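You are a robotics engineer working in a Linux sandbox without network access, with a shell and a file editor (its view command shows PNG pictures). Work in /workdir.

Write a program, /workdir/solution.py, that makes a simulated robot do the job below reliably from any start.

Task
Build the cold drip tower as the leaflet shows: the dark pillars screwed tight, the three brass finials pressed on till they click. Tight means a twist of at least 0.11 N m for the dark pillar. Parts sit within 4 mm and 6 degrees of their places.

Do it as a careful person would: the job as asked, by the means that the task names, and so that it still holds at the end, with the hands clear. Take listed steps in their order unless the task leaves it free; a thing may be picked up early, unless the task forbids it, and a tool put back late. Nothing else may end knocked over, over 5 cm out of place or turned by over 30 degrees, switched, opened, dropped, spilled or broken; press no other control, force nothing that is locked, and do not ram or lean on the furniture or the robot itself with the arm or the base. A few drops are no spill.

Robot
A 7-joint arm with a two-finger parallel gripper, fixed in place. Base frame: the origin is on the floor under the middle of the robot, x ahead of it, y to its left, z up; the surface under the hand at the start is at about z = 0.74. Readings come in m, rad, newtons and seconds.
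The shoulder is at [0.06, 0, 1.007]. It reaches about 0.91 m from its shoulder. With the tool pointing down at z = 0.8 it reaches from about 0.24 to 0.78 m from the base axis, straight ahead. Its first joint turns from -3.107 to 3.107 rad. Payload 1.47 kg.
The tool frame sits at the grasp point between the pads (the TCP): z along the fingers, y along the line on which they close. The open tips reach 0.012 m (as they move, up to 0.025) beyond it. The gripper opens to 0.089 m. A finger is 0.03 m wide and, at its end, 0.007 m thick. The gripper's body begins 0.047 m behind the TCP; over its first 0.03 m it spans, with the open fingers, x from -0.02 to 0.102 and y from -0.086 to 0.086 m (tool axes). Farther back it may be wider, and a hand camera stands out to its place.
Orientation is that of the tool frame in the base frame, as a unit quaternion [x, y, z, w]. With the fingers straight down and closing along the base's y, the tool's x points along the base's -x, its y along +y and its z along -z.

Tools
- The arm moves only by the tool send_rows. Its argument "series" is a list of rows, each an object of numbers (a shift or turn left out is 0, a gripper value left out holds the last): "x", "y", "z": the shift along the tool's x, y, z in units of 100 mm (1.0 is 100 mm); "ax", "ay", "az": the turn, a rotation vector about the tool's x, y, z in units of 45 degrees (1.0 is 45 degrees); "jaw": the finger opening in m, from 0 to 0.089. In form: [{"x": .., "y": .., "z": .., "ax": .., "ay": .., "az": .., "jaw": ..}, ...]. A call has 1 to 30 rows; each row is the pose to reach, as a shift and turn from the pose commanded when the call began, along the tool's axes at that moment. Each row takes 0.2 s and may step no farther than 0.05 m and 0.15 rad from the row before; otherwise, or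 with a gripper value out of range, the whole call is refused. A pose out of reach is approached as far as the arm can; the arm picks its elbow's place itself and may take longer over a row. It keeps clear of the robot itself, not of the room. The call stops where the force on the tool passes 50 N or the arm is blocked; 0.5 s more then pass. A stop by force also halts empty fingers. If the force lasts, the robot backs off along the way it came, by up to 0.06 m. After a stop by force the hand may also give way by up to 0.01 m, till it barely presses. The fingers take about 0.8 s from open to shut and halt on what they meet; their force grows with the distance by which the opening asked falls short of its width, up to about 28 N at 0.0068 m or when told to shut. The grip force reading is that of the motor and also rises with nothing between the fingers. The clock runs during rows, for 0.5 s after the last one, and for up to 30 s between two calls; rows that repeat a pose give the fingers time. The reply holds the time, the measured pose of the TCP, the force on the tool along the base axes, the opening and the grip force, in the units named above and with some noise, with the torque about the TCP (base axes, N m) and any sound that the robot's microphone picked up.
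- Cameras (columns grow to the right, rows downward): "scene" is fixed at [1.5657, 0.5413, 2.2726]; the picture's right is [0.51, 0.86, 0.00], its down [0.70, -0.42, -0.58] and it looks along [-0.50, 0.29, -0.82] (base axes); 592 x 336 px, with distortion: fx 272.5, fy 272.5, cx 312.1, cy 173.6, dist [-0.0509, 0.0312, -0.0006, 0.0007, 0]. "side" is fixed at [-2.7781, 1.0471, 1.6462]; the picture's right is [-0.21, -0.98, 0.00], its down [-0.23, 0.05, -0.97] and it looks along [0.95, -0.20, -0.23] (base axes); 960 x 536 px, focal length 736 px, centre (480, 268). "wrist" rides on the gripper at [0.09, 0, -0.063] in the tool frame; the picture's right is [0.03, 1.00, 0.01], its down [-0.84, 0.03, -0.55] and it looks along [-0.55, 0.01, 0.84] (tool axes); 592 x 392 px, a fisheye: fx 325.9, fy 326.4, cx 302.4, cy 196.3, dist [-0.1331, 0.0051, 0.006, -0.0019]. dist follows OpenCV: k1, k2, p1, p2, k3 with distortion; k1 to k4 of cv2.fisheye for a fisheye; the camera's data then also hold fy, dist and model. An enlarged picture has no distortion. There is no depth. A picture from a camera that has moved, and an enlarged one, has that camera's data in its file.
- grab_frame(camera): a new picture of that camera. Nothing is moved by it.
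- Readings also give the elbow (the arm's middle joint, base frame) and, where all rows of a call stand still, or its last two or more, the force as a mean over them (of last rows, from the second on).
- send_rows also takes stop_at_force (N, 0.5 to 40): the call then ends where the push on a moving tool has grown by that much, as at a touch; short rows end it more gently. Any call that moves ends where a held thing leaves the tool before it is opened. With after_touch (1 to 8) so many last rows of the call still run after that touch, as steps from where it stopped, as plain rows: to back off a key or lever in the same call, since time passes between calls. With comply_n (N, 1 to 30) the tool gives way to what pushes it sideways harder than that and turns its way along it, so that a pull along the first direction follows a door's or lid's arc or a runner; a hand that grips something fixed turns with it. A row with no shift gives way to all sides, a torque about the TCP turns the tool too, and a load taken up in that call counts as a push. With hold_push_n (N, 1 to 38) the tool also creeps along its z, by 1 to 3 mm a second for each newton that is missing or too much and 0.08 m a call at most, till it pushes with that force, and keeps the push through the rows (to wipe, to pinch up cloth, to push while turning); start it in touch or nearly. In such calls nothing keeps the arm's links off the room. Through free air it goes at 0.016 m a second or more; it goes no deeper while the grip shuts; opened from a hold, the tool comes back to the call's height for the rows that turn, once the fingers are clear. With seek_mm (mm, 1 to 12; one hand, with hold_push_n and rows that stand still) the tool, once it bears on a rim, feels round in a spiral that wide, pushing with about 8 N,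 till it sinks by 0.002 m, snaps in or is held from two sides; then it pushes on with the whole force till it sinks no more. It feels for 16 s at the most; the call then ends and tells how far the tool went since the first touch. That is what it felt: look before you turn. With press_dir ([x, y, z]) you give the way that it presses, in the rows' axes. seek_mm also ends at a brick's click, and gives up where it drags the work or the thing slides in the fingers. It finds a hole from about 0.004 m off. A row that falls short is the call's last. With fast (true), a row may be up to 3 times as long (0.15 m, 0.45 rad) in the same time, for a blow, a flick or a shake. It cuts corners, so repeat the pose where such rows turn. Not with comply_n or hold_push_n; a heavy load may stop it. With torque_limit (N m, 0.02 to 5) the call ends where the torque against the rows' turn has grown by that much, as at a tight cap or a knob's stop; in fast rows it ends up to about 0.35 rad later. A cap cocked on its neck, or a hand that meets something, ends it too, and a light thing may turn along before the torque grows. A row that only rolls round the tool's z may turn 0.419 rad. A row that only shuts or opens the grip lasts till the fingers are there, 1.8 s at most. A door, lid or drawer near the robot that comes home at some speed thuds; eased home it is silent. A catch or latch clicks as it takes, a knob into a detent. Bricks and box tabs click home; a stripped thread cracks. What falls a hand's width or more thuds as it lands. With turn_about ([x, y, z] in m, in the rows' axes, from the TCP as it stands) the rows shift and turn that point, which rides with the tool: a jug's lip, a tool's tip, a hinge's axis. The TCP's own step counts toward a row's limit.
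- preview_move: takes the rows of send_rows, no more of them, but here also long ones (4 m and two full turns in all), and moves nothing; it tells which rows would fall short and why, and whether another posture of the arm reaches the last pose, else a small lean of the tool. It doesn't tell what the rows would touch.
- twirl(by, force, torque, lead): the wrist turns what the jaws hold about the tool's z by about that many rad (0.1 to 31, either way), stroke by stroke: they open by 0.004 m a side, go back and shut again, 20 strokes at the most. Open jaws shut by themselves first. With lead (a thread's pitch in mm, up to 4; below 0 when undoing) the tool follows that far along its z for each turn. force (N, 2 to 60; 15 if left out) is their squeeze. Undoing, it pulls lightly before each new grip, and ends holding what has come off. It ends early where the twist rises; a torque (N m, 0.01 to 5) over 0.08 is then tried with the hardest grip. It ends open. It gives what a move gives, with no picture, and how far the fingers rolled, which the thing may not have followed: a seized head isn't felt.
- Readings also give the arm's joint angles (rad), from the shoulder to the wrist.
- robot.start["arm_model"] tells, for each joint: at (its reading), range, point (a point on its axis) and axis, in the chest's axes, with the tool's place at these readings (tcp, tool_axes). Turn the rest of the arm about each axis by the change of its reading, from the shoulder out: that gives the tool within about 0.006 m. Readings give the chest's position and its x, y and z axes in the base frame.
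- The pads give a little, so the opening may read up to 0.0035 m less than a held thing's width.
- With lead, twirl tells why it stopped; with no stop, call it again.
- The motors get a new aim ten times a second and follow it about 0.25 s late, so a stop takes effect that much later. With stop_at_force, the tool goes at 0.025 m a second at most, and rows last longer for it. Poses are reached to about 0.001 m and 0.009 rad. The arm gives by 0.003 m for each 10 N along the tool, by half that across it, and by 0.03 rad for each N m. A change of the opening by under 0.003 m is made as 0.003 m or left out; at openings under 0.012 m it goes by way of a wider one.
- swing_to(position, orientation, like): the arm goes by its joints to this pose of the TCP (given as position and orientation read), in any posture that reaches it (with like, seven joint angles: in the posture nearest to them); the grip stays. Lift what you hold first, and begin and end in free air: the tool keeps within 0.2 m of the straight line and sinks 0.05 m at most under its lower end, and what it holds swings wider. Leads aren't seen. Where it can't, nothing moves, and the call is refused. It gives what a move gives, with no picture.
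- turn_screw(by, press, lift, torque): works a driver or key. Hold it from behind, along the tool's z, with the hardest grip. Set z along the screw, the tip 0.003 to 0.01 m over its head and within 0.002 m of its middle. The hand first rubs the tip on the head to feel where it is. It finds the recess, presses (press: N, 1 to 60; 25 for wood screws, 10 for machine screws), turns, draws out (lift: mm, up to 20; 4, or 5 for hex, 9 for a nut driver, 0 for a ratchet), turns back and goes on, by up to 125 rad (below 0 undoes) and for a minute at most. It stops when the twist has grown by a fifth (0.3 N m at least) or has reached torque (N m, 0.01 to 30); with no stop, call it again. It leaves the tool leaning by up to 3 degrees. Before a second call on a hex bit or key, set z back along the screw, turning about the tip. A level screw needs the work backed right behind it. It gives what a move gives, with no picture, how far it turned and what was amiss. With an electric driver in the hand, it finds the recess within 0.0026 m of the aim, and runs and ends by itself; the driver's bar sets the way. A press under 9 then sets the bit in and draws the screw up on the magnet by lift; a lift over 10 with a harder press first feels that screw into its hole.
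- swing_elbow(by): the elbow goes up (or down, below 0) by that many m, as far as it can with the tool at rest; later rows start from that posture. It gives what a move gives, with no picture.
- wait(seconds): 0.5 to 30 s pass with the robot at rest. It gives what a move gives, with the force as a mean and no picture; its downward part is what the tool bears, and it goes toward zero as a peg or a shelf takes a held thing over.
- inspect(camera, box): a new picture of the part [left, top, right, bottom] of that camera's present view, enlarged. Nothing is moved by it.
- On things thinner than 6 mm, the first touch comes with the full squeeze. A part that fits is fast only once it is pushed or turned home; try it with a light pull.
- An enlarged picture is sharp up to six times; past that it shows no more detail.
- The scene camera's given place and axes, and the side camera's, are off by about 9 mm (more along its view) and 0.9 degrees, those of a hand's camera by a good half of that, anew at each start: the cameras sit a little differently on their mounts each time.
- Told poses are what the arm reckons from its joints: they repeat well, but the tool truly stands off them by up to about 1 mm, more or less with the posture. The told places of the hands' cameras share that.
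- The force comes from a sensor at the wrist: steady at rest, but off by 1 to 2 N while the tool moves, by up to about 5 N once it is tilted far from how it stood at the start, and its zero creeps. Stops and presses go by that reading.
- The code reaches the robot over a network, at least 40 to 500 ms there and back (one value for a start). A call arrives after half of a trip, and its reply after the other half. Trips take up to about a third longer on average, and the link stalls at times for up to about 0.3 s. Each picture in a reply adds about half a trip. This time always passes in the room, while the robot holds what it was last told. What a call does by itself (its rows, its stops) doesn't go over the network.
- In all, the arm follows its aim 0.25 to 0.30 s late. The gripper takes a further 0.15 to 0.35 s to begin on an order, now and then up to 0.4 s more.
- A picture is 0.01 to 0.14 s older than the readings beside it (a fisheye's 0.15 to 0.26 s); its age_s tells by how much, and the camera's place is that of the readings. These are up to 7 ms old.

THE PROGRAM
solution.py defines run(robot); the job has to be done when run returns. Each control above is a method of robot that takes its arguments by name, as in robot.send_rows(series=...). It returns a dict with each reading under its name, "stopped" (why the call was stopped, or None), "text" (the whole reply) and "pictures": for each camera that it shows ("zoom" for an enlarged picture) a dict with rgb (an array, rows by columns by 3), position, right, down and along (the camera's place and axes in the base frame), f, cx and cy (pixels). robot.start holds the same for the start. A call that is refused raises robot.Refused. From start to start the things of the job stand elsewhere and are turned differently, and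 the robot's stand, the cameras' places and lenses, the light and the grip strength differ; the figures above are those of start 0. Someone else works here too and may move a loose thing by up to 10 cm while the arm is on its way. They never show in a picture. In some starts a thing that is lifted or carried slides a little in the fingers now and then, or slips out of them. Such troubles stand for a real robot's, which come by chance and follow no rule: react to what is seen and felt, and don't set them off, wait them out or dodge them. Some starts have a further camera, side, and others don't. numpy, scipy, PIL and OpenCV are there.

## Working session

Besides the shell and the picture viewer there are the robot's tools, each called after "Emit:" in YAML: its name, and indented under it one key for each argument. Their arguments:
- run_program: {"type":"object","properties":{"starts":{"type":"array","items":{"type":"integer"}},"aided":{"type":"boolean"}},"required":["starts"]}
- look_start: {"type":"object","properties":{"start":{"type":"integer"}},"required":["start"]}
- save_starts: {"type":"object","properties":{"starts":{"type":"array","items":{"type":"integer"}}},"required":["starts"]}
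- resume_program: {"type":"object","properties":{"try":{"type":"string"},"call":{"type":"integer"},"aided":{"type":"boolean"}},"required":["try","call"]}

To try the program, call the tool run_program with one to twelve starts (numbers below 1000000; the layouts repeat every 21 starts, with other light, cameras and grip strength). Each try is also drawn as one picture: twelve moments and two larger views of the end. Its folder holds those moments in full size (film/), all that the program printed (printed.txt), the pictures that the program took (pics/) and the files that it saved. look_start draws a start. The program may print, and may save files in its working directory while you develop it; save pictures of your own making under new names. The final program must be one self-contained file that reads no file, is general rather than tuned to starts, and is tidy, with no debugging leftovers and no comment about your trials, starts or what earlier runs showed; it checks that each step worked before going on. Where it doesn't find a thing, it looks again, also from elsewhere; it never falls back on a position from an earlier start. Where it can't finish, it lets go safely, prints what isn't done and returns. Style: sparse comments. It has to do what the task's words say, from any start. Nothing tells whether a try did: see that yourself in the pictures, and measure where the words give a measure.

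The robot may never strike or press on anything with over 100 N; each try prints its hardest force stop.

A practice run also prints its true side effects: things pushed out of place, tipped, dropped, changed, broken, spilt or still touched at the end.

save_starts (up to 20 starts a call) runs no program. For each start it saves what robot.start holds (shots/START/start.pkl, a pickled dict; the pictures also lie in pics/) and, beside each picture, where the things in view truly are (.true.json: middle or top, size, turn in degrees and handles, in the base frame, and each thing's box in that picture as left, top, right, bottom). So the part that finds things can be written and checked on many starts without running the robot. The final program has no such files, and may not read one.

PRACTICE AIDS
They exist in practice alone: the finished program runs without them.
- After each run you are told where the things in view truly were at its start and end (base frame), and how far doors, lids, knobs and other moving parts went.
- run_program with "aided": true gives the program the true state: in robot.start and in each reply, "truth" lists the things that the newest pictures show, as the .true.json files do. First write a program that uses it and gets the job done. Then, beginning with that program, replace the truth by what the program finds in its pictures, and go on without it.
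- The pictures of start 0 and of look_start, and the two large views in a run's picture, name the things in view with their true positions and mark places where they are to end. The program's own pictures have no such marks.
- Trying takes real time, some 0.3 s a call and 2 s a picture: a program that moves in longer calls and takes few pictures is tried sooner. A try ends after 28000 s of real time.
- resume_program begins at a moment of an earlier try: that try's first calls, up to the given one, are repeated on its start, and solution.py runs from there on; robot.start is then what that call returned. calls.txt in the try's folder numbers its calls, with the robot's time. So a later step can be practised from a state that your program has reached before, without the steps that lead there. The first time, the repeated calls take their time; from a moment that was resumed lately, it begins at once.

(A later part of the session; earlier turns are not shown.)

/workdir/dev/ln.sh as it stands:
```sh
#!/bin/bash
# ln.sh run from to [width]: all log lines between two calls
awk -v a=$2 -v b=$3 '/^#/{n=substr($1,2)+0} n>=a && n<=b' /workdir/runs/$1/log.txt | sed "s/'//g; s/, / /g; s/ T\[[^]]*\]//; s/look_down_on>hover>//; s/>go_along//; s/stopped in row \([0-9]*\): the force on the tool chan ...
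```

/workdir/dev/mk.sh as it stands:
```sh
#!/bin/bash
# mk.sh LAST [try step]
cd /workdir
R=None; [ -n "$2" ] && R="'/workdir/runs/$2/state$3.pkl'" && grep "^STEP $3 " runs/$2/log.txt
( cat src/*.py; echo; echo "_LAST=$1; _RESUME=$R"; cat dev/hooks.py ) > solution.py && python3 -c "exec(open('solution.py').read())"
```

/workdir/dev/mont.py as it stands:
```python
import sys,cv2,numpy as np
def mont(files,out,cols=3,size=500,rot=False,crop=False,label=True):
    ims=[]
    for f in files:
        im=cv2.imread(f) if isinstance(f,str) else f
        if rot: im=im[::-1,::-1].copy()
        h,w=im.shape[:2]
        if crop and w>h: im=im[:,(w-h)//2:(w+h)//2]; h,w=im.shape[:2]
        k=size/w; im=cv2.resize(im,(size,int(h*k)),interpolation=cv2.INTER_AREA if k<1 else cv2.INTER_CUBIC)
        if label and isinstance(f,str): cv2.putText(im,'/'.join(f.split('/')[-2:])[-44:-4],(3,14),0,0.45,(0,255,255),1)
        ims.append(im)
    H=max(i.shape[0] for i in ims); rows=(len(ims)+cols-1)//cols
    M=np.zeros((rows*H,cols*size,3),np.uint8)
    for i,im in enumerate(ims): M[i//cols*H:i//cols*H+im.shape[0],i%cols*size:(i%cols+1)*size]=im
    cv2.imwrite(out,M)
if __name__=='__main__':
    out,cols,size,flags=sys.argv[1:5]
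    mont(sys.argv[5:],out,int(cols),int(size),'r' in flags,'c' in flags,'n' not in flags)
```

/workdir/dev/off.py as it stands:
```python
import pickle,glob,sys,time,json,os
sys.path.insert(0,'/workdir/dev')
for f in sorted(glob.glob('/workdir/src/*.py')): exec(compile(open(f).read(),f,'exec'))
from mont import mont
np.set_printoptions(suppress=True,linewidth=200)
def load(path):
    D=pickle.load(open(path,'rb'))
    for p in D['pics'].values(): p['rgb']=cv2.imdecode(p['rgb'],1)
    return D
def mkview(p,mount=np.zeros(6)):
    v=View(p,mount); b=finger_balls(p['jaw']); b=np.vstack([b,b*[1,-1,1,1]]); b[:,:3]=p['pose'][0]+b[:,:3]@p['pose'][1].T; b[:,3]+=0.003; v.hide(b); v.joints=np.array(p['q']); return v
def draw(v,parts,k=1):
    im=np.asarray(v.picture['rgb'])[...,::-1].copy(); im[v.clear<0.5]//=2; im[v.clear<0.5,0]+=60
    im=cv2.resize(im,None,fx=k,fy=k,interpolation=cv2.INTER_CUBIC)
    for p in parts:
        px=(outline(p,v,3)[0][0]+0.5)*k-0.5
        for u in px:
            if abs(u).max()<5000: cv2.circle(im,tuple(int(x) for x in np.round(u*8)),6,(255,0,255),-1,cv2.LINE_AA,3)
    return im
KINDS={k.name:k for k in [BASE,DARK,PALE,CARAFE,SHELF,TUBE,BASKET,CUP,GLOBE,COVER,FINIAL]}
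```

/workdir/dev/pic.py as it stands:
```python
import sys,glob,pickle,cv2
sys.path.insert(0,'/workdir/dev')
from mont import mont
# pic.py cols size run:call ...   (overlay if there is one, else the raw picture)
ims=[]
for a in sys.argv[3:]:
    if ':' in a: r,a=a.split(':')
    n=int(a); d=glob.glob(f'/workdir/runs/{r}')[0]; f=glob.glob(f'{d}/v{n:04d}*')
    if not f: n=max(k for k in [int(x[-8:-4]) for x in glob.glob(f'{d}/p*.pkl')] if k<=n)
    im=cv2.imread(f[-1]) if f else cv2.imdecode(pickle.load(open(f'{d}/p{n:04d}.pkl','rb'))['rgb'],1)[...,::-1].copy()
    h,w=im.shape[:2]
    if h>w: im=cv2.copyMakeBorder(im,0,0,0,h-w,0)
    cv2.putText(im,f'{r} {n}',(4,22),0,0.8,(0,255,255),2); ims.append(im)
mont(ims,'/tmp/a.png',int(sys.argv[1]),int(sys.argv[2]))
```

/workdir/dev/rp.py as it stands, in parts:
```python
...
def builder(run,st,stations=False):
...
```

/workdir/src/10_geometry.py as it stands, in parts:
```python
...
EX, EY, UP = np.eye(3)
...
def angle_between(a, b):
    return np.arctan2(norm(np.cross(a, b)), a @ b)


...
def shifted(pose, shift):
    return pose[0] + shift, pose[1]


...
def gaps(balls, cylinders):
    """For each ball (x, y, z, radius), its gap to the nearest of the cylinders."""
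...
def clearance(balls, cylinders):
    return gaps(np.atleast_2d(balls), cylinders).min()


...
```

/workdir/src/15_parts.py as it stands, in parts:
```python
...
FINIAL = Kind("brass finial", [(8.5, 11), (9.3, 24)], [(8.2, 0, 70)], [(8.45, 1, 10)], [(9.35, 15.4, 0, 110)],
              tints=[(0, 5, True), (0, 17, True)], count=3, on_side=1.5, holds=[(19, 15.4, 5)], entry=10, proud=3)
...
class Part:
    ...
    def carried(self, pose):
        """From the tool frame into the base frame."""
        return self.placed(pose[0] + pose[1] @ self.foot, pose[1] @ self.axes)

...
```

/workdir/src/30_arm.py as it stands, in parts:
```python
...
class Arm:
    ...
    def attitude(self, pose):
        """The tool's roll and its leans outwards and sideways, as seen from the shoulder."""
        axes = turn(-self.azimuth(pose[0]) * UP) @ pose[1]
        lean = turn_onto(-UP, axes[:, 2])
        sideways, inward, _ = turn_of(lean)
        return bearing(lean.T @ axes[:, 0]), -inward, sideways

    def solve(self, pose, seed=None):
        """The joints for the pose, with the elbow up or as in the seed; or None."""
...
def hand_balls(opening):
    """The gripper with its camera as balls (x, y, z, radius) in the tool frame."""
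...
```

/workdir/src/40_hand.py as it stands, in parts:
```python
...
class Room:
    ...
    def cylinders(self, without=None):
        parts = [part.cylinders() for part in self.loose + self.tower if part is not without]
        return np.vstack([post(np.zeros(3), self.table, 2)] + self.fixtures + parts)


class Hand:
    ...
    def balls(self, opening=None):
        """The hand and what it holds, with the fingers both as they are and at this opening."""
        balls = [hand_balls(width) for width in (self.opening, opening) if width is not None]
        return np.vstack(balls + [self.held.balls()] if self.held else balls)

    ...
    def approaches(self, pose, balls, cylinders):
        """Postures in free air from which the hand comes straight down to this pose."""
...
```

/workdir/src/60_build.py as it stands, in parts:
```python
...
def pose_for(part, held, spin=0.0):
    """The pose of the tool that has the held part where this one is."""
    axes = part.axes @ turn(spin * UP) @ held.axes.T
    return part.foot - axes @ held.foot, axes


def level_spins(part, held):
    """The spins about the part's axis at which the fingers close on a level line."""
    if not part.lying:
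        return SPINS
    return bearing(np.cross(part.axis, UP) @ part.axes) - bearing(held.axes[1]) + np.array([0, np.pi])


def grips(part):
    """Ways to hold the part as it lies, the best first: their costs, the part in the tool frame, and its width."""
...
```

```bash
cd /workdir && dev/mk.sh 20
```

```text
(no output)
```

Emit:
run_program:
  starts: [5,8,10,11,12,14]
  aided: true

```text
start 5: the program ran to its end; ended at 1370 s after 572 calls; force stops 0; side effects: none; picture: runs/028_start5/film.png
truly, at the start (base frame, m): tower base middle [0.441, 0.398, 0.754], turned -36.0 degrees; glass carafe middle [0.081, 0.667, 0.782], turned 51.0 degrees; round shelf middle [0.169, 0.45, 0.757], turned -130.0 degrees; round shelf middle [0.298, 0.607, 0.757], turned 1.0 degrees; glass tube middle [0.49, 0.009, 0.778], turned 147.0 degrees; coffee basket middle [0.358, 0.225, 0.771], turned 121.0 degrees; pale pillar middle [0.543, 0.19, 0.829], turned -169.0 degrees; pale pillar middle [0.573, 0.169, 0.829], turned -137.0 degrees; pale pillar middle [0.653, 0.112, 0.829], turned 64.0 degrees; brass drip cup middle [0.695, 0.077, 0.785], turned 117.0 degrees; glass globe middle [0.64, 0.453, 0.787], turned 54.0 degrees; globe cover middle [-0.03, 0.697, 0.753], turned -144.0 degrees; dark pillar middle [0.507, 0.125, 0.815], turned 53.0 degrees; dark pillar middle [0.56, 0.103, 0.815], turned -51.0 degrees; dark pillar middle [0.613, 0.08, 0.815], turned -96.0 degrees; brass finial middle [-0.007, 0.525, 0.746], turned 154.0 degrees
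truly, at the end (base frame, m): tower base middle [0.441, 0.398, 0.754], turned -37.0 degrees; glass carafe middle [0.441, 0.398, 0.809], turned 11.0 degrees; round shelf middle [0.441, 0.398, 1.007], turned -156.0 degrees; round shelf middle [0.441, 0.398, 0.873], turned -37.0 degrees; glass tube middle [0.442, 0.399, 0.907], turned -171.0 degrees; coffee basket middle [0.442, 0.401, 0.924], turned 151.0 degrees; pale pillar middle [0.378, 0.405, 0.95], turned -88.0 degrees; pale pillar middle [0.479, 0.449, 0.95], turned 104.0 degrees; brass drip cup middle [0.441, 0.398, 1.003], turned 127.0 degrees; glass globe middle [0.441, 0.399, 1.064], turned 4.0 degrees; globe cover middle [0.441, 0.399, 1.121], turned 166.0 degrees; dark pillar middle [0.479, 0.448, 0.822], turned -99.0 degrees; dark pillar middle [0.378, 0.405, 0.823], turned 133.0 degrees; dark pillar middle [0.466, 0.34, 0.822], turned 71.0 degrees; brass finial middle [0.378, 0.405, 1.024], turned -140.0 degrees; brass finial middle [0.479, 0.448, 1.024], turned 159.0 degrees
The tower is built.

start 8: the program ran to its end; ended at 1107 s after 499 calls; force stops 0; side effects: none; picture: runs/028_start8/film.png
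truly, at the start (base frame, m): tower base middle [0.468, 0.266, 0.763], turned -77.0 degrees; glass carafe middle [0.573, -0.098, 0.793], turned -122.0 degrees; round shelf middle [0.193, 0.403, 0.764], turned 149.0 degrees; round shelf middle [0.37, 0.496, 0.764], turned -26.0 degrees; glass tube middle [0.257, 0.204, 0.789], turned -111.0 degrees; coffee basket middle [0.399, 0.052, 0.781], turned 35.0 degrees; pale pillar middle [0.588, 0.198, 0.844], turned 108.0 degrees; pale pillar middle [0.613, 0.111, 0.844], turned -51.0 degrees; pale pillar middle [0.682, 0.098, 0.844], turned -173.0 degrees; brass drip cup middle [0.702, 0.004, 0.796], turned 90.0 degrees; glass globe middle [0.061, 0.481, 0.798], turned -24.0 degrees; globe cover middle [0.204, 0.727, 0.762], turned 169.0 degrees; dark pillar middle [0.537, 0.132, 0.828], turned -125.0 degrees; dark pillar middle [0.58, 0.087, 0.828], turned 176.0 degrees; dark pillar middle [0.623, 0.043, 0.828], turned -134.0 degrees; brass finial middle [0.205, 0.607, 0.755], turned 85.0 degrees
truly, at the end (base frame, m): tower base middle [0.467, 0.266, 0.763], turned -77.0 degrees; glass carafe middle [0.467, 0.266, 0.822], turned -102.0 degrees; round shelf middle [0.467, 0.266, 1.035], turned 43.0 degrees; round shelf middle [0.467, 0.266, 0.891], turned -77.0 degrees; glass tube middle [0.468, 0.266, 0.927], turned -131.0 degrees; coffee basket middle [0.469, 0.266, 0.945], turned 54.0 degrees; pale pillar middle [0.534, 0.281, 0.974], turned 131.0 degrees; pale pillar middle [0.421, 0.316, 0.974], turned -21.0 degrees; pale pillar middle [0.446, 0.201, 0.974], turned -154.0 degrees; brass drip cup middle [0.469, 0.267, 1.031], turned 109.0 degrees; glass globe middle [0.469, 0.267, 1.096], turned -84.0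 degrees; globe cover middle [0.47, 0.267, 1.158], turned 119.0 degrees; dark pillar middle [0.421, 0.315, 0.837], turned -160.0 degrees; dark pillar middle [0.533, 0.281, 0.837], turned 131.0 degrees; dark pillar middle [0.447, 0.201, 0.837], turned -143.0 degrees; brass finial middle [0.534, 0.281, 1.053], turned -41.0 degrees
The tower is built.

start 10: the program ran to its end; ended at 1356 s after 659 calls; force stops 0; side effects: none; picture: runs/028_start10/film.png
truly, at the start (base frame, m): tower base middle [0.486, 0.025, 0.768], turned 165.0 degrees; glass carafe middle [0.349, -0.411, 0.798], turned 170.0 degrees; round shelf middle [0.34, 0.27, 0.768], turned -104.0 degrees; round shelf middle [0.549, 0.277, 0.768], turned -38.0 degrees; glass tube middle [0.301, 0.471, 0.794], turned -130.0 degrees; coffee basket middle [0.309, -0.289, 0.786], turned 64.0 degrees; pale pillar middle [0.573, -0.12, 0.85], turned -147.0 degrees; pale pillar middle [0.57, -0.176, 0.85], turned -88.0 degrees; pale pillar middle [0.593, -0.252, 0.85], turned 137.0 degrees; brass drip cup middle [0.614, -0.33, 0.801], turned 9.0 degrees; glass globe middle [0.421, -0.219, 0.804], turned 17.0 degrees; globe cover middle [0.452, 0.522, 0.767], turned 24.0 degrees; dark pillar middle [0.509, -0.144, 0.834], turned 111.0 degrees; dark pillar middle [0.531, -0.204, 0.834], turned -61.0 degrees; dark pillar middle [0.554, -0.263, 0.834], turned -78.0 degrees; brass finial middle [0.489, 0.437, 0.759], turned 168.0 degrees
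truly, at the end (base frame, m): tower base middle [0.485, 0.025, 0.768], turned 165.0 degrees; glass carafe middle [0.485, 0.025, 0.827], turned -115.0 degrees; round shelf middle [0.485, 0.025, 1.046], turned 165.0 degrees; round shelf middle [0.486, 0.025, 0.898], turned -75.0 degrees; glass tube middle [0.487, 0.025, 0.936], turned 169.0 degrees; coffee basket middle [0.488, 0.024, 0.954], turned 113.0 degrees; pale pillar middle [0.552, 0.043, 0.983], turned -78.0 degrees; pale pillar middle [0.467, -0.042, 0.983], turned -78.0 degrees; pale pillar middle [0.436, 0.074, 0.983], turned 176.0 degrees; brass drip cup middle [0.486, 0.025, 1.042], turned 38.0 degrees; glass globe middle [0.486, 0.025, 1.109], turned -108.0 degrees; globe cover middle [0.487, 0.025, 1.172], turned -25.0 degrees; dark pillar middle [0.467, -0.042, 0.843], turned -107.0 degrees; dark pillar middle [0.552, 0.043, 0.843], turned 102.0 degrees; dark pillar middle [0.435, 0.074, 0.843], turned 72.0 degrees; brass finial middle [0.467, -0.042, 1.064], turned 160.0 degrees
The tower is built.

start 11: the program ran to its end; ended at 1381 s after 559 calls; force stops 0; side effects: none; picture: runs/028_start11/film.png
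truly, at the start (base frame, m): tower base middle [0.566, -0.137, 0.754], turned 113.0 degrees; glass carafe middle [0.361, -0.426, 0.785], turned 58.0 degrees; round shelf middle [0.411, 0.156, 0.755], turned 75.0 degrees; round shelf middle [0.597, 0.115, 0.754], turned -52.0 degrees; glass tube middle [0.362, 0.373, 0.781], turned 6.0 degrees; coffee basket middle [0.341, -0.054, 0.773], turned 6.0 degrees; pale pillar middle [0.633, -0.305, 0.837], turned -41.0 degrees; pale pillar middle [0.63, -0.347, 0.837], turned 69.0 degrees; pale pillar middle [0.597, -0.412, 0.837], turned -106.0 degrees; brass drip cup middle [0.537, -0.499, 0.788], turned 101.0 degrees; glass globe middle [0.369, -0.222, 0.791], turned -5.0 degrees; globe cover middle [0.467, 0.306, 0.753], turned -98.0 degrees; dark pillar middle [0.567, -0.286, 0.822], turned 32.0 degrees; dark pillar middle [0.549, -0.347, 0.822], turned 71.0 degrees; dark pillar middle [0.53, -0.408, 0.822], turned 38.0 degrees; brass finial middle [0.709, 0.369, 0.746], turned 158.0 degrees
truly, at the end (base frame, m): tower base middle [0.566, -0.137, 0.754], turned 112.0 degrees; glass carafe middle [0.566, -0.138, 0.815], turned 68.0 degrees; round shelf middle [0.566, -0.138, 0.886], turned -8.0 degrees; round shelf middle [0.566, -0.137, 1.035], turned -128.0 degrees; glass tube middle [0.566, -0.139, 0.924], turned -63.0 degrees; coffee basket middle [0.566, -0.138, 0.943], turned -10.0 degrees; pale pillar middle [0.576, -0.068, 0.972], turned 39.0 degrees; pale pillar middle [0.501, -0.164, 0.972], turned 79.0 degrees; pale pillar middle [0.621, -0.181, 0.972], turned -65.0 degrees; brass drip cup middle [0.566, -0.137, 1.031], turned 131.0 degrees; glass globe middle [0.565, -0.137, 1.099], turned 16.0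 degrees; globe cover middle [0.565, -0.137, 1.163], turned -157.0 degrees; dark pillar middle [0.575, -0.068, 0.83], turned 19.0 degrees; dark pillar middle [0.501, -0.164, 0.83], turned 149.0 degrees; dark pillar middle [0.621, -0.18, 0.83], turned 70.0 degrees; brass finial middle [0.501, -0.164, 1.054], turned 175.0 degrees
The tower is built.

start 12: the program ran to its end; ended at 1272 s after 579 calls; force stops 0; side effects: none; picture: runs/028_start12/film.png
truly, at the start (base frame, m): tower base middle [0.496, -0.098, 0.759], turned -89.0 degrees; glass carafe middle [0.354, -0.057, 0.79], turned -81.0 degrees; round shelf middle [0.336, 0.094, 0.76], turned -59.0 degrees; round shelf middle [0.534, 0.167, 0.76], turned -23.0 degrees; glass tube middle [0.365, -0.198, 0.786], turned 26.0 degrees; coffee basket middle [0.369, -0.45, 0.778], turned -169.0 degrees; pale pillar middle [0.662, -0.187, 0.842], turned 61.0 degrees; pale pillar middle [0.672, -0.26, 0.842], turned -91.0 degrees; pale pillar middle [0.689, -0.331, 0.842], turned -76.0 degrees; brass drip cup middle [0.707, -0.414, 0.793], turned 99.0 degrees; glass globe middle [0.273, 0.371, 0.795], turned -155.0 degrees; globe cover middle [0.389, 0.293, 0.758], turned 77.0 degrees; dark pillar middle [0.61, -0.223, 0.826], turned 165.0 degrees; dark pillar middle [0.63, -0.283, 0.826], turned 28.0 degrees; dark pillar middle [0.65, -0.344, 0.826], turned 38.0 degrees; brass finial middle [0.34, 0.243, 0.751], turned 104.0 degrees
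truly, at the end (base frame, m): tower base middle [0.497, -0.098, 0.759], turned -89.0 degrees; glass carafe middle [0.497, -0.098, 0.819], turned -51.0 degrees; round shelf middle [0.497, -0.099, 0.891], turned -89.0 degrees; round shelf middle [0.497, -0.099, 1.039], turned -89.0 degrees; glass tube middle [0.498, -0.1, 0.928], turned 37.0 degrees; coffee basket middle [0.498, -0.1, 0.947], turned -119.0 degrees; pale pillar middle [0.461, -0.039, 0.976], turned 69.0 degrees; pale pillar middle [0.567, -0.097, 0.976], turned -71.0 degrees; pale pillar middle [0.463, -0.16, 0.976], turned -67.0 degrees; brass drip cup middle [0.496, -0.099, 1.035], turned 119.0 degrees; glass globe middle [0.496, -0.099, 1.102], turned 134.0 degrees; globe cover middle [0.495, -0.1, 1.166], turned -10.0 degrees; dark pillar middle [0.567, -0.097, 0.835], turned -63.0 degrees; dark pillar middle [0.463, -0.16, 0.835], turned 118.0 degrees; dark pillar middle [0.46, -0.038, 0.835], turned 171.0 degrees; brass finial middle [0.46, -0.039, 1.058], turned -177.0 degrees
The tower is built.

start 14: the program ran to its end; ended at 1787 s after 743 calls; force stops 0; side effects: none; picture: runs/028_start14/film.png
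truly, at the start (base frame, m): tower base middle [0.506, -0.12, 0.756], turned 151.0 degrees; glass carafe middle [0.361, -0.036, 0.786], turned -90.0 degrees; round shelf middle [0.386, 0.146, 0.756], turned -45.0 degrees; round shelf middle [0.574, 0.108, 0.756], turned -56.0 degrees; glass tube middle [0.213, -0.409, 0.782], turned -7.0 degrees; coffee basket middle [0.683, -0.237, 0.774], turned -111.0 degrees; pale pillar middle [0.575, -0.328, 0.838], turned -156.0 degrees; pale pillar middle [0.542, -0.364, 0.838], turned 103.0 degrees; pale pillar middle [0.539, -0.413, 0.838], turned 162.0 degrees; brass drip cup middle [0.471, -0.494, 0.789], turned 85.0 degrees; glass globe middle [0.632, 0.388, 0.792], turned -155.0 degrees; globe cover middle [0.394, 0.327, 0.755], turned 129.0 degrees; dark pillar middle [0.527, -0.289, 0.822], turned 46.0 degrees; dark pillar middle [0.501, -0.347, 0.822], turned 126.0 degrees; dark pillar middle [0.476, -0.404, 0.822], turned -100.0 degrees; brass finial middle [0.54, 0.307, 0.747], turned -78.0 degrees
truly, at the end (base frame, m): tower base middle [0.505, -0.12, 0.756], turned 151.0 degrees; glass carafe middle [0.505, -0.12, 0.815], turned -110.0 degrees; round shelf middle [0.505, -0.12, 0.886], turned -89.0 degrees; round shelf middle [0.505, -0.12, 1.033], turned -89.0 degrees; glass tube middle [0.505, -0.12, 0.923], turned 43.0 degrees; coffee basket middle [0.506, -0.12, 0.941], turned -111.0 degrees; pale pillar middle [0.574, -0.119, 0.97], turned 174.0 degrees; pale pillar middle [0.47, -0.06, 0.97], turned 173.0 degrees; pale pillar middle [0.471, -0.181, 0.97], turned 172.0 degrees; brass drip cup middle [0.471, -0.494, 0.789], turned 85.0 degrees; glass globe middle [0.632, 0.388, 0.792], turned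 -155.0 degrees; globe cover middle [0.394, 0.327, 0.755], turned 129.0 degrees; dark pillar middle [0.574, -0.119, 0.831], turned -95.0 degrees; dark pillar middle [0.47, -0.06, 0.831], turned -21.0 degrees; dark pillar middle [0.471, -0.18, 0.831], turned 83.0 degrees; brass finial middle [0.574, -0.119, 1.051], turned 98.0 degrees
Stopped: the brass finial cannot be gripped where it is. Not done: brass finial, brass drip cup, glass globe, globe cover.
```

```bash
cd /workdir; python3 dev/sm.py 028 | sed "s/'//g; s/\.0\([],]\)/\1/g"
```

```text
028_start10 s1.0559 stock s1.0577 |1dar 3.4 tw16.3! |2dar c.69 3.1 tw16.1! |3dar 3.6 tw16.3! |4car h132:0.96/8.7 -0.5 |5she -1.0 |6tub -1.3 |7bas -1.3 |8pal -0.5 |9pal 0.1 |10pal -0.6 |11she -1.5 |12fin 0.7 snap@12 |13fin 0.2 <TROUBLE 364 the brass finial is not in its place> cNone <examine 384 finial (0, [437,74,1066], 0) -> (0.84, [438,74,1066], 1)> snap@20 |14fin 10.5 10.4 10.8 10.8 11.1 10.8 10.8 1.6 snap@28 |15cup -0.6 |16glo <send_rows 509  [0.1,-0.8,0.2] stopped in row 6: the held thing left the tool; the commanded pose is now the me> <TROUBLE 509 the glass globe slipped from the fingers> <SLIP 509 globe h 60 d 194 w 0> <examine 543 globe (0.48, [534,5,797], 108) -> None [(0.34, [546,7,815], 174)]> <examine 556 globe (0.32, [414,-207,799], 27) -> (0.62, [410,-206,794], 66)> <grasp 560 globe lean 0.00 pitch 1.17 w 58> m573she:F0.18/0.0 11.6 12.2 12.6 11.7 12.5 12.3 12.4 12.5 -1.2 |17cov -0.7 <END 659> 

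028_start11 s1.0656 stock s1.0655 |1dar 3.9 tw18.5 tw0.0! |2dar 3.8 tw18.3 tw0.0! |3dar 4.0 tw18.0! |4car 0.2 |5she 0.2 |6tub <TROUBLE 184 the fingers did not close on the glass tube> cNone <examine 203 tube (0.91, [361,373,781], 0) -> (0.83, [401,437,780], 0)> -0.2 |7bas 0.1 |8pal -0.1 |9pal 0.2 |10pal 0.1 |11she -0.4 |12fin 0.8 snap@20 |13fin <grasp 381 finial lean 0.30 pitch 1.80 w 20> 2.6 snap@20 |14fin <grasp 416 finial lean 0.45 pitch 1.95 w 20> -0.3 <TROUBLE 433 the brass finial had to be laid anew> <grasp 443 finial lean 0.30 pitch 1.80 w 20> 1.7 snap@20 |15cup 0.6 |16glo 1.2 |17cov 0.8 <TROUBLE 548 there is no clear way for the hand> <END 559> 

028_start12 s1.0642 stock s1.0626 |1dar 4.0 tw16.3! |2dar 4.4 tw16.3! |3dar 3.7 tw16.6! |4car 1.2 |5she 0.7 |6tub 0.6 |7bas 0.8 |8pal 0.6 |9pal 0.4 |10pal 0.4 |11she 0.2 |12fin 0.1 snap@20 |13fin 0.5 snap@20 |14fin <send_rows 405  [-0.4,0,0] stopped in row 6: the held thing left the tool; the commanded pose is now the me> <TROUBLE 405 the brass finial slipped from the fingers> <SLIP 405 finial h 39 d 370 w 0> <examine 433 finial (0.76, [508,269,752], 125) -> (0.89, [508,268,751], 88)> 1.1 snap@28 |15cup <grasp 468 cup lean 0.30 pitch 0.30 w 53> 1.1 |16glo 6.1 6.1 5.7 5.1 h506:0.9/2.9 2.5 2.5 m516glo:T0.88/3.9 |17cov <TROUBLE 525 the globe cover slipped from the fingers> <SLIP 525 cover h 30 d 407 w 0> <examine 553 cover (0.8, [399,292,762], 1) -> (0.9, [398,292,759], 0)> 2.6 2.4 <END 579> 

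028_start14 s1.0521 stock s1.0516 |1dar 3.3 tw15.4! |2dar 3.5 tw15.4! |3dar 3.4 tw15.6! |4car 0.3 |5she -0.2 |6tub -0.4 |7bas -0.5 |8pal -0.5 |9pal -0.7 |10pal -0.1 |11she -0.3 |12fin 2.3 snap@20 |13fin m353she:F0.02/0.0 <TROUBLE 353 the tower is not where it was> thud@#357 h365:0.65/0.5 m366she:F0.33/0.0 -6.7 -7.5 -8.0 -9.0 h372:0.89/19.2 <TROUBLE 373 the brass finial does not go into its place> <examine 406 finial (0.47, [583,-96,761], 140) -> None [(0.26, [551,-89,768], 167)]> <examine 418 finial (0.37, [389,115,753], 80) -> None [(0.31, [392,121,741], 89)]> <examine 437 finial (0.36, [519,-61,784], 45) -> None [(0.37, [503,-47,785], 85)]> <examine 453 finial (0.34, [484,-54,762], 98) -> None [(0.32, [480,-75,755], 138)]> <examine 463 finial (0, [555,-120,1050], 0) -> None [(0.88, [574,-119,1049], 2)]> <examine 471 finial (0, [480,-77,1050], 0) -> (0.88, [469,-60,1052], 0)> cNone <examine 481 finial (0.88, [469,-60,1052], 0) -> (0.91, [469,-60,1052], 0)> snap@12 |14fin <examine 512 finial (0.81, [680,-69,746], 85) -> (0.86, [680,-69,747], 85)> <TROUBLE 512 the brass finial cannot be gripped where it is> <examine 535 finial (0.86, [680,-69,747], 85) -> (0.89, [680,-69,746], 91)> <TROUBLE 535 the brass finial cannot be gripped where it is> <examine 558 finial (0.89, [680,-69,746], 91) -> (0.94, [680,-69,746], 88)> <TROUBLE 558 the brass finial cannot be gripped where it is> <examine 581 finial (0.94, [680,-69,746], 88) -> (0.88, [680,-69,745], 81)> <TROUBLE 581 the brass finial cannot be gripped where it is> <examine 603 finial (0.88, [680,-69,745], 81) -> (0.93, [680,-69,746], 90)> <TROUBLE 603 the brass finial cannot be gripped where it is> <examine 626 finial (0.93, [680,-69,746], 90) -> (0.88, [681,-69,746], 82)> <TROUBLE 626 the brass finial cannot be gripped where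 it is> <examine 649 finial (0.88, [681,-69,746], 82) -> (0.87, [680,-69,747], 90)> <TROUBLE 649 the brass finial cannot be gripped where it is> <examine 673 finial (0.87, [680,-69,747], 90) -> (0.88, [680,-69,746], 82)> <TROUBLE 673 the brass finial cannot be gripped where it is> <examine 695 finial (0.88, [680,-69,746], 82) -> (0.83, [680,-69,746], 98)> <TROUBLE 695 the brass finial cannot be gripped where it is> <examine 718 finial (0.83, [680,-69,746], 98) -> (0.95, [681,-69,746], 84)> <TROUBLE 718 the brass finial cannot be gripped where it is> <examine 741 finial (0.95, [681,-69,746], 84) -> (0.88, [680,-69,746], 91)> <TROUBLE 741 the brass finial cannot be gripped where it is> <END 743> 

028_start5 s0.9619 stock s0.962 |1dar 3.9 tw15.7! |2dar 3.7 tw15.6! |3dar 3.5 tw15.8! |4car 1.2 |5she 0.5 |6tub <TROUBLE 183 the fingers did not close on the glass tube> cNone <examine 202 tube (0.91, [490,9,777], 0) -> None [(0.22, [524,43,763], 64)]> <TROUBLE 202 there is no glass tube where one seemed to be> <examine 227 tube (0.68, [577,-17,770], 178) -> (0.86, [577,-17,778], 0)> 1.1 |7bas -0.1 |8pal -0.0 |9pal 0.1 |10pal 0.5 |11she 0.7 |12fin -0.7 snap@20 |13fin -0.3 snap@20 |14fin <grasp 440 finial lean 0.30 pitch 1.80 w 18> 0.9 snap@20 |15cup 0.3 |16glo <TROUBLE 507 there is no clear way for the hand> <TROUBLE 509 there is no clear way for the hand> <TROUBLE 511 there is no clear way for the hand> 0.8 0.6 |17cov 0.3 <END 572> 

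028_start8 s1.0337 stock s1.0328 |1dar h70:0.95/15.5 3.3 tw18.5 tw1.1! |2dar 4.1 tw18.3 tw1.5! |3dar 6.7 tw18.2 tw1.5! |4car -0.4 |5she 0.1 |6tub -0.6 |7bas -0.4 |8pal h228:0.9/16.4 -1.3 |9pal -0.2 |10pal -0.1 |11she -1.0 |12fin 1.5 snap@20 |13fin 1.6 snap@28 |14fin 0.2 snap@20 |15cup -0.1 |16glo -0.8 |17cov 1.6 <END 499> 
```

View /workdir/runs/028_start5/film.png

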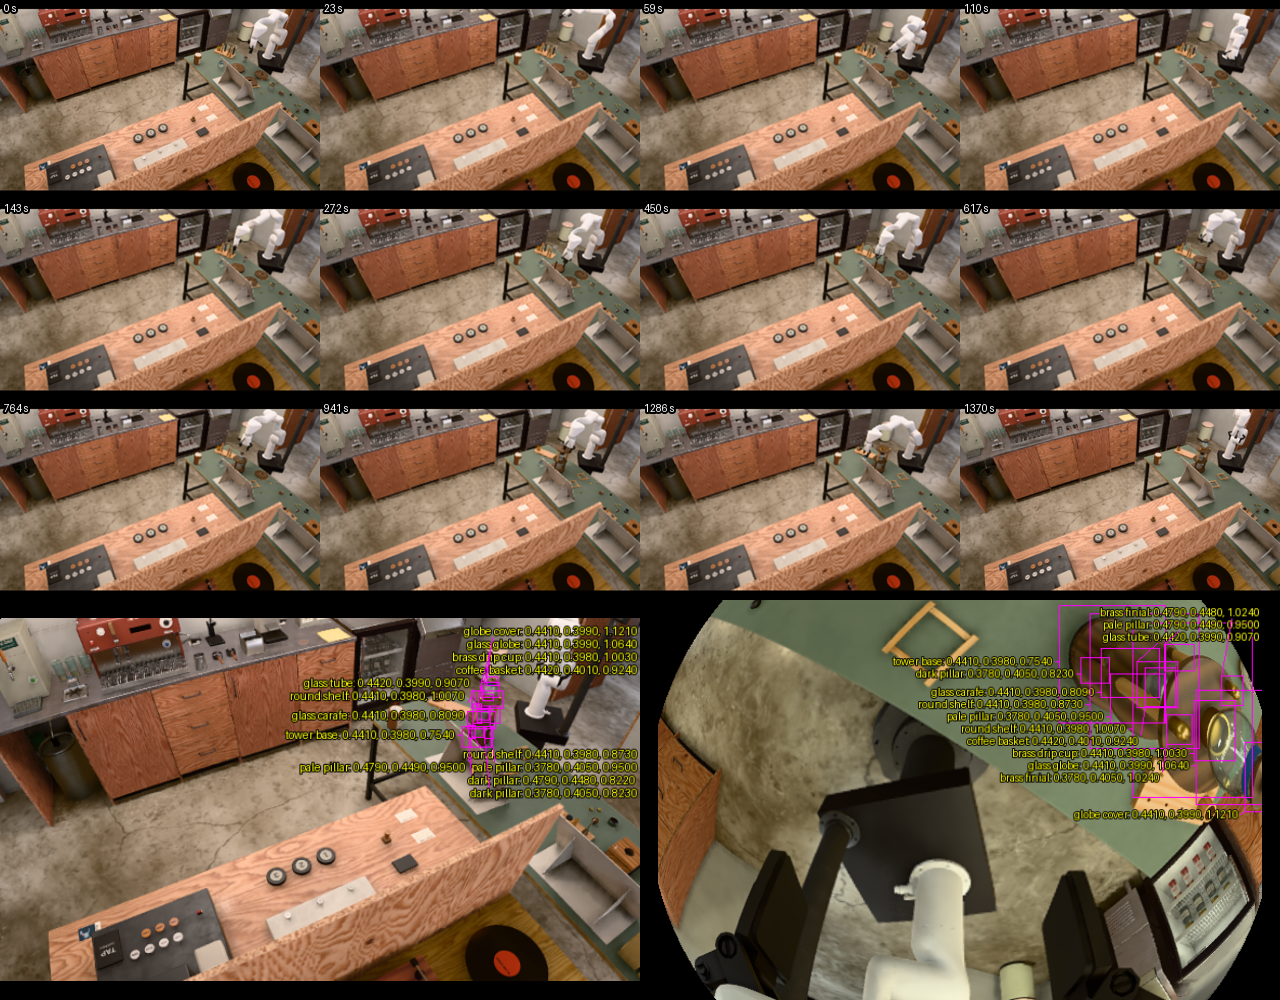

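```bash
cd /workdir && dev/ln.sh 028_start14 340 375 190; grep stock runs/028_start14/log.txt | cut -c1-900;  python3 dev/pic.py 4 400 028_start14:341 352 353 354 357 365 366 512
```

```text
#340 879s fetch>pick>grasp>settle 11 {5} p[697.0,310.8,788.2] F[0.5,0.1,0.2] w35.5 q[0.4,1.1,0.0,0.8,-0.0,1.2,-2.6] 
#341 880s fetch>pick>grasp>settle 2  p[696.1,312.1,789.7] F[0.8,-0.3,0.6] w35.5 q[0.4,1.1,0.0,0.8,-0.0,1.2,-2.6] 
#342 881s fetch>pick>grasp>settle 2  p[697.2,312.0,788.7] F[1.0,-0.3,0.4] w35.5 q[0.4,1.1,0.0,0.8,-0.0,1.2,-2.6] 
#343 883s fetch>pick>grasp>settle 2  p[697.1,311.0,788.9] F[0.9,-0.3,0.1] w35.5 q[0.4,1.1,0.0,0.8,-0.0,1.2,-2.6] 
#344 885s fetch>pick>grasp>feel 8 {4} p[696.7,311.1,763.4] F[0.8,-0.1,0.1] w35.5 q[0.4,1.1,0.0,0.8,-0.0,1.2,-2.6] 
#345 887s fetch>pick>grasp>grip 2  p[696.7,311.1,763.6] F[0.7,-0.3,0.2] w19.5 q[0.4,1.1,0.0,0.8,-0.0,1.2,-2.6] 
#346 889s fetch>pick>feel 8 {8} p[696.9,311.0,793.7] F[0.8,-0.6,-0.1] w19.5 q[0.4,1.1,0.0,0.8,-0.0,1.2,-2.6] 
#347 894s put>bring>hover>travel 14  p[675.8,78.4,822.5] F[1.0,-0.2,-0.3] w19.5 q[0.2,0.7,-0.1,1.5,0.0,1.0,-2.6] 
#348 897s put>bring>hover>travel 9  p[675.2,78.6,1032.5] F[0.6,0.0,-0.3] w19.5 q[0.2,0.5,-0.1,1.1,0.0,1.5,-2.6] 
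#349 899s put>bring>hover>travel>swing swing_to  p[537.4,61.2,1216.3] F[0.7,-0.2,-0.4] w19.5 q[0.2,0.2,-0.1,1.1,0.0,1.9,-2.5] 
#350 901s put>bring>hover>travel>swing swing_to  p[509.5,-48.0,1147.0] F[1.5,-0.4,-0.9] w19.5 q[0.2,0.5,-0.0,0.9,-0.6,2.3,-1.8] 
#351 903s put>bring>hover>travel>swing swing_to  p[482.5,-52.0,1160.2] F[1.2,-0.2,-0.8] w19.5 q[0.2,0.9,-0.1,0.8,-1.2,2.8,-1.2] 
  held 352 finial 0.9 foot moved [0.7,0.2,-0.1] turned [-0.0,-0.003,0.0]
  measure 353 shelf False 0.02 [504.3,-120.1,1027.3] moved [0.0,0.0,0.0] axis [0.0,0.0] spin 1.4
  TROUBLE 353 the tower is not where it was
#354 906s recover>still_holding>grip 2  p[482.5,-52.0,1160.8] F[1.5,-0.4,-0.8] w19.5 q[0.2,0.9,-0.1,0.8,-1.2,2.8,-1.2] 
  held 355 finial 0.89 foot moved [-0.3,0.1,0.2] turned [-0.0,0.002,0.0]
#356 908s recover>check_tower>go>travel 3  p[482.1,-52.0,1220.7] F[1.8,-0.6,-0.6] w19.5 q[0.3,1.0,-0.2,0.5,-1.4,2.8,-1.6] 
#357 910s recover>check_tower>go>travel>grip 2  p[482.0,-51.7,1220.8] F[1.7,-0.4,-0.4] w88.8 q[0.3,1.0,-0.2,0.5,-1.4,2.8,-1.6] heard: thud
  send_rows 357  [1.7,-0.5,-0.5] heard: thud
#358 913s recover>check_tower>go>travel>swing swing_to  p[483.6,-177.6,1216.2] F[1.4,-0.5,-0.3] w88.8 q[0.0,0.4,-0.1,1.0,-0.7,2.2,-0.8] 
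#359 915s recover>check_tower>go>travel>swing swing_to  p[473.2,-87.5,1269.7] F[1.1,-0.4,-0.3] w88.8 q[-0.2,-0.3,-0.0,1.5,-0.0,1.6,0.1] 
  measure 361 shelf True 0.88 [504.6,-120.1,1027.3] moved [-0.4,-0.1,0.0] axis [0.0,0.0] spin 2.4
#362 918s put>bring>hover>travel>swing swing_to  p[455.4,-101.7,1185.4] F[1.5,-0.3,-0.3] w88.8 q[-0.0,-0.0,0.2,1.5,-0.6,1.9,-0.6] 
#363 919s put>bring>hover>travel>swing swing_to  p[472.4,-45.6,1231.2] F[1.6,0.0,-0.6] w88.8 q[0.5,0.2,-0.0,1.6,-1.3,2.3,-1.2] 
#364 921s put>bring>hover>travel 5  p[472.4,-45.2,1110.8] F[2.1,-0.1,-0.7] w88.8 q[0.4,0.3,0.0,1.8,-1.1,2.2,-0.9] 
  held 365 finial 0.65 foot moved [0.3,-0.5,-0.2] turned [0.0,-0.0,-0.0]
  measure 366 shelf False 0.33 [504.6,-120.1,1027.3] moved [0.0,0.0,0.0] axis [0.0,0.0] spin 2.4
#367 925s put>lower>settle 9 {5} p[472.4,-46.0,1075.3] F[2.1,-0.1,-0.8] w88.8 q[0.4,0.3,0.0,1.8,-1.0,2.1,-0.8] 
#368 929s put>lower>feel 12 {4} p[472.3,-45.9,1054.3] F[1.9,-0.2,-0.3] w88.8 q[0.4,0.4,0.0,1.8,-1.0,2.1,-0.8] 
  lowered 368 False [-0.4,-0.0,-6.7] F [1.9,-0.2,-0.3]
#369 930s put>lower>feel 2 {8} p[472.2,-46.1,1053.5] F[1.8,-0.4,2.2] w88.8 q[0.4,0.4,0.0,1.8,-1.0,2.1,-0.8] 
  lowered 369 False [-0.5,-0.2,-7.5] F [1.8,-0.4,2.2]
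#370 931s put>lower>feel 3 {14} p[472.2,-46.0,1053.0] F[1.2,0.1,6.9] w88.8 q[0.4,0.4,0.0,1.8,-1.0,2.1,-0.8] 
  lowered 370 False [-0.5,-0.1,-8.0] F [1.2,0.1,6.9]
#371 933s put>lower>feel 4 {20} p[472.5,-45.6,1052.0] F[0.4,0.7,16.2] w88.8 q[0.4,0.4,0.0,1.8,-1.0,2.1,-0.7] 
  lowered 371 False [-0.2,0.3,-9.0] F [0.4,0.7,16.2]
  held 372 finial 0.89 foot moved [19.2,-0.5,-3.5] turned [0.0,0.268,0.0]
#373 936s put>lower 7  p[472.5,-45.7,1085.8] F[1.7,-0.3,-0.7] w88.8 q[0.4,0.3,0.0,1.8,-1.1,2.1,-0.8] 
  TROUBLE 373 the brass finial does not go into its place
#374 938s recover>still_holding>grip 2  p[472.6,-45.8,1085.6] F[1.8,-0.5,-0.5] w0.0 q[0.4,0.3,0.0,1.8,-1.1,2.1,-0.8] 
#375 940s recover>release>grip 2  p[472.6,-45.8,1085.6] F[1.8,-0.5,-0.6] w12.0 q[0.4,0.3,0.0,1.8,-1.1,2.1,-0.8] 
  stock [('shelf', 0.84, '[386.0,146.0]'), ('shelf', 0.74, '[574.0,109.0]'), ('basket', 0.78, '[683.0,-237.0]'), ('cover', 0.63, '[394.0,327.0]'), ('globe', 0.69, '[632.0,389.0]'), ('carafe', 0.74, '[360.0,-36.0]'), ('tube', 0.57, '[213.0,-408.0]'), ('dark', 0.75, '[527.0,-289.0]'), ('dark', 0.74, '[502.0,-347.0]'), ('dark', 0.73, '[476.0,-405.0]'), ('cup', 0.64, '[471.0,-494.0]'), ('pale', 0.64, '[575.0,-328.0]'), ('pale', 0.61, '[542.0,-364.0]'), ('pale', 0.59, '[539.0,-413.0]'), ('finial', 0.87, '[540.0,307.0]'), ('finial', 0.82, '[687.0,312.0]'), ('finial', 0.81, '[680.0,-69.0]')]
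```

View /tmp/a.png

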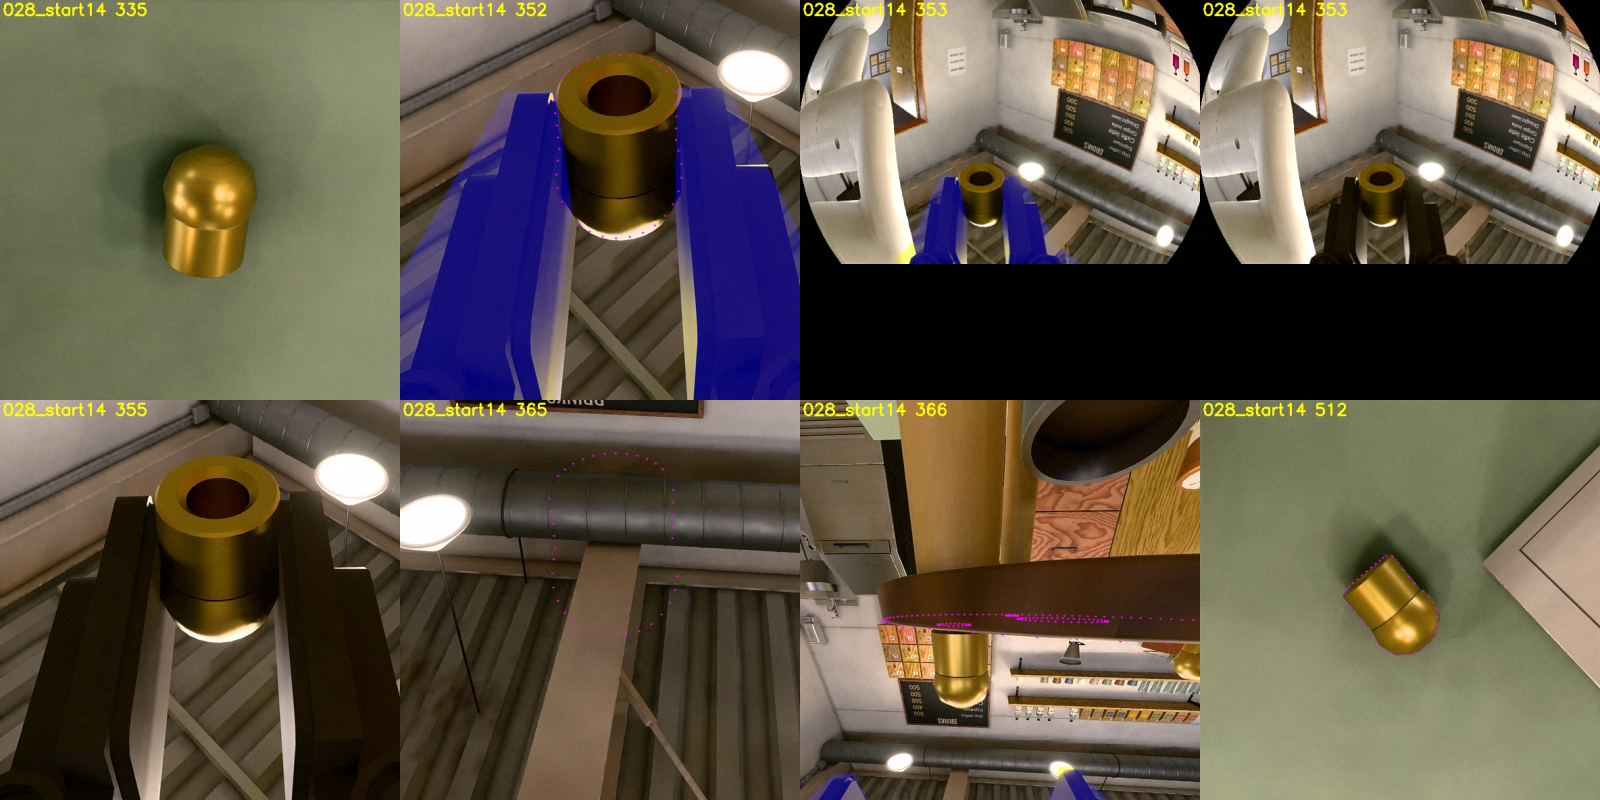

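```bash
cd /workdir && cat dev/lay.py; cat > /tmp/t5.py <<'E'
exec(open('/workdir/dev/rp.py').read())
b=builder('028_start14',14); room=b.room; hand=b.hand
g=[p for p in room.loose if p.kind is FINIAL][0]; print(g.middle,g.axis)
cy=room.cylinders(without=g); print(len(room.fixtures)); print(np.round(np.array(room.fixtures)[[0,5,10,20,24]],3))
for cost,held,w in grips(g)[:12]:
    for sp in level_spins(g,held):
        pose=pose_for(g,held,sp)
        if pose[1][2,2]>0: continue
        B=carried(hand_balls(w+0.014),pose); G=[clearance(B,c[None]) for c in cy]; q=hand.arm.solve(pose)
        A=q is not None and [clearance(hand.arm.balls(q),c[None]) for c in cy]
        print(round(cost,2),'lean',round(angle_between(pose[1][:,2],-UP),2),'att',np.round(hand.arm.attitude(pose),2),'hand',np.argmin(G),int(min(G)*1e3),gaps(B,cy).argmin(),'arm',A and (np.argmin(A),int(min(A)*1e3)),q is not None and np.round(q,1), len(list(hand.approaches(shifted(pose,0.05*UP),hand_balls(w+0.014),cy))))
E
python3 /tmp/t5.py; python3 dev/pic.py 2 800 028_start14:13 16 19 22
```

```text
import json,glob,numpy as np,sys
for k in range(21):
    T={}
    for f in glob.glob(f'shots/{k}/**/*.true.json',recursive=True):
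        d=json.load(open(f))
        things=d if isinstance(d,list) else d.get('things',d)
        for t in things:
            if 'centre' in t: T[(t['name'],tuple(np.round(t['centre'],3)))]=t
    r=lambda t:round(float(np.hypot(t['centre'][0]-0.06,t['centre'][1])),2)
    b=[t for (n,_),t in T.items() if n=='tower base'][0]
    print(k,'s',round(b['size'][0]/0.178,2),'base',r(b),'dark',sorted(r(t) for (n,_),t in T.items() if n=='dark pillar'),'cup',[r(t) for (n,_),t in T.items() if 'cup' in n])
[ 0.67955686 -0.06889358  0.74645768] [ 0.93798203 -0.33939029  0.07073848]
54
[[ 0.687 -0.069  0.737  0.164  0.986 -0.     0.473  0.008]
 [ 0.721 -0.074  0.797  0.164  0.986 -0.     0.473  0.008]
 [ 0.755 -0.08   0.857  0.164  0.986 -0.     0.473  0.008]
 [ 0.823 -0.091  0.977  0.164  0.986 -0.     0.473  0.008]
 [ 0.85  -0.096  1.025  0.164  0.986 -0.     0.473  0.008]]
-0.01 lean 0.0 att [-0.23 -0.   -0.  ] hand 3 -13 21 arm (np.int64(95), -30) [-0.1  0.8  0.   1.5  0.   0.9  0.2] 0
0.45 lean 0.15 att [-0.23  0.15 -0.03] hand 11 -12 32 arm (np.int64(89), -58) [-0.1  0.7  0.   1.7 -0.1  0.6  0.3] 0
0.76 lean 0.15 att [-0.23 -0.15  0.03] hand 4 -13 22 arm (np.int64(95), -28) [-0.1  0.9  0.   1.2  0.   1.1  0.2] 0
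0.89 lean 0.3 att [-0.24  0.29 -0.07] hand 11 -15 32 arm (np.int64(95), -40) [-0.1  0.6  0.   1.9 -0.2  0.3  0.4] 0
1.33 lean 0.3 att [-0.23 -0.29  0.07] hand 11 -19 28 arm (np.int64(97), -42) [-0.1  1.2  0.   0.8  0.1  1.5  0.2] 0
1.37 lean 0.45 att [-0.24  0.44 -0.11] hand 3 -9 18 arm (np.int64(88), -39) [-0.1  0.6  0.   2.  -0.6  0.1  0.8] 0
1.84 lean 0.6 att [-0.24  0.58 -0.14] hand 2 -10 15 arm (np.int64(89), -51) [-0.2  0.6  0.   1.9 -1.5  0.1  1.6] 0
1.88 lean 0.45 att [-0.23 -0.44  0.1 ] hand 11 -35 28 arm False False 0
2.09 lean 0.0 att [ 2.91 -0.   -0.  ] hand 3 -13 6 arm (np.int64(95), -30) [-0.1  0.8  0.   1.5  0.   0.9 -2.9] 0
2.26 lean 0.15 att [ 2.91 -0.15  0.03] hand 12 -18 35 arm (np.int64(95), -28) [-0.1  0.9  0.   1.2  0.   1.1 -2.9] 0
2.45 lean 0.8 att [-0.24  0.78 -0.19] hand 84 -21 30 arm (np.int64(88), -30) [-0.1  0.6  0.   1.9 -2.4  0.2  2.5] 0
2.53 lean 0.3 att [ 2.91 -0.29  0.07] hand 11 -19 27 arm (np.int64(97), -42) [-0.1  1.2  0.   0.8  0.1  1.5 -2.9] 0
```

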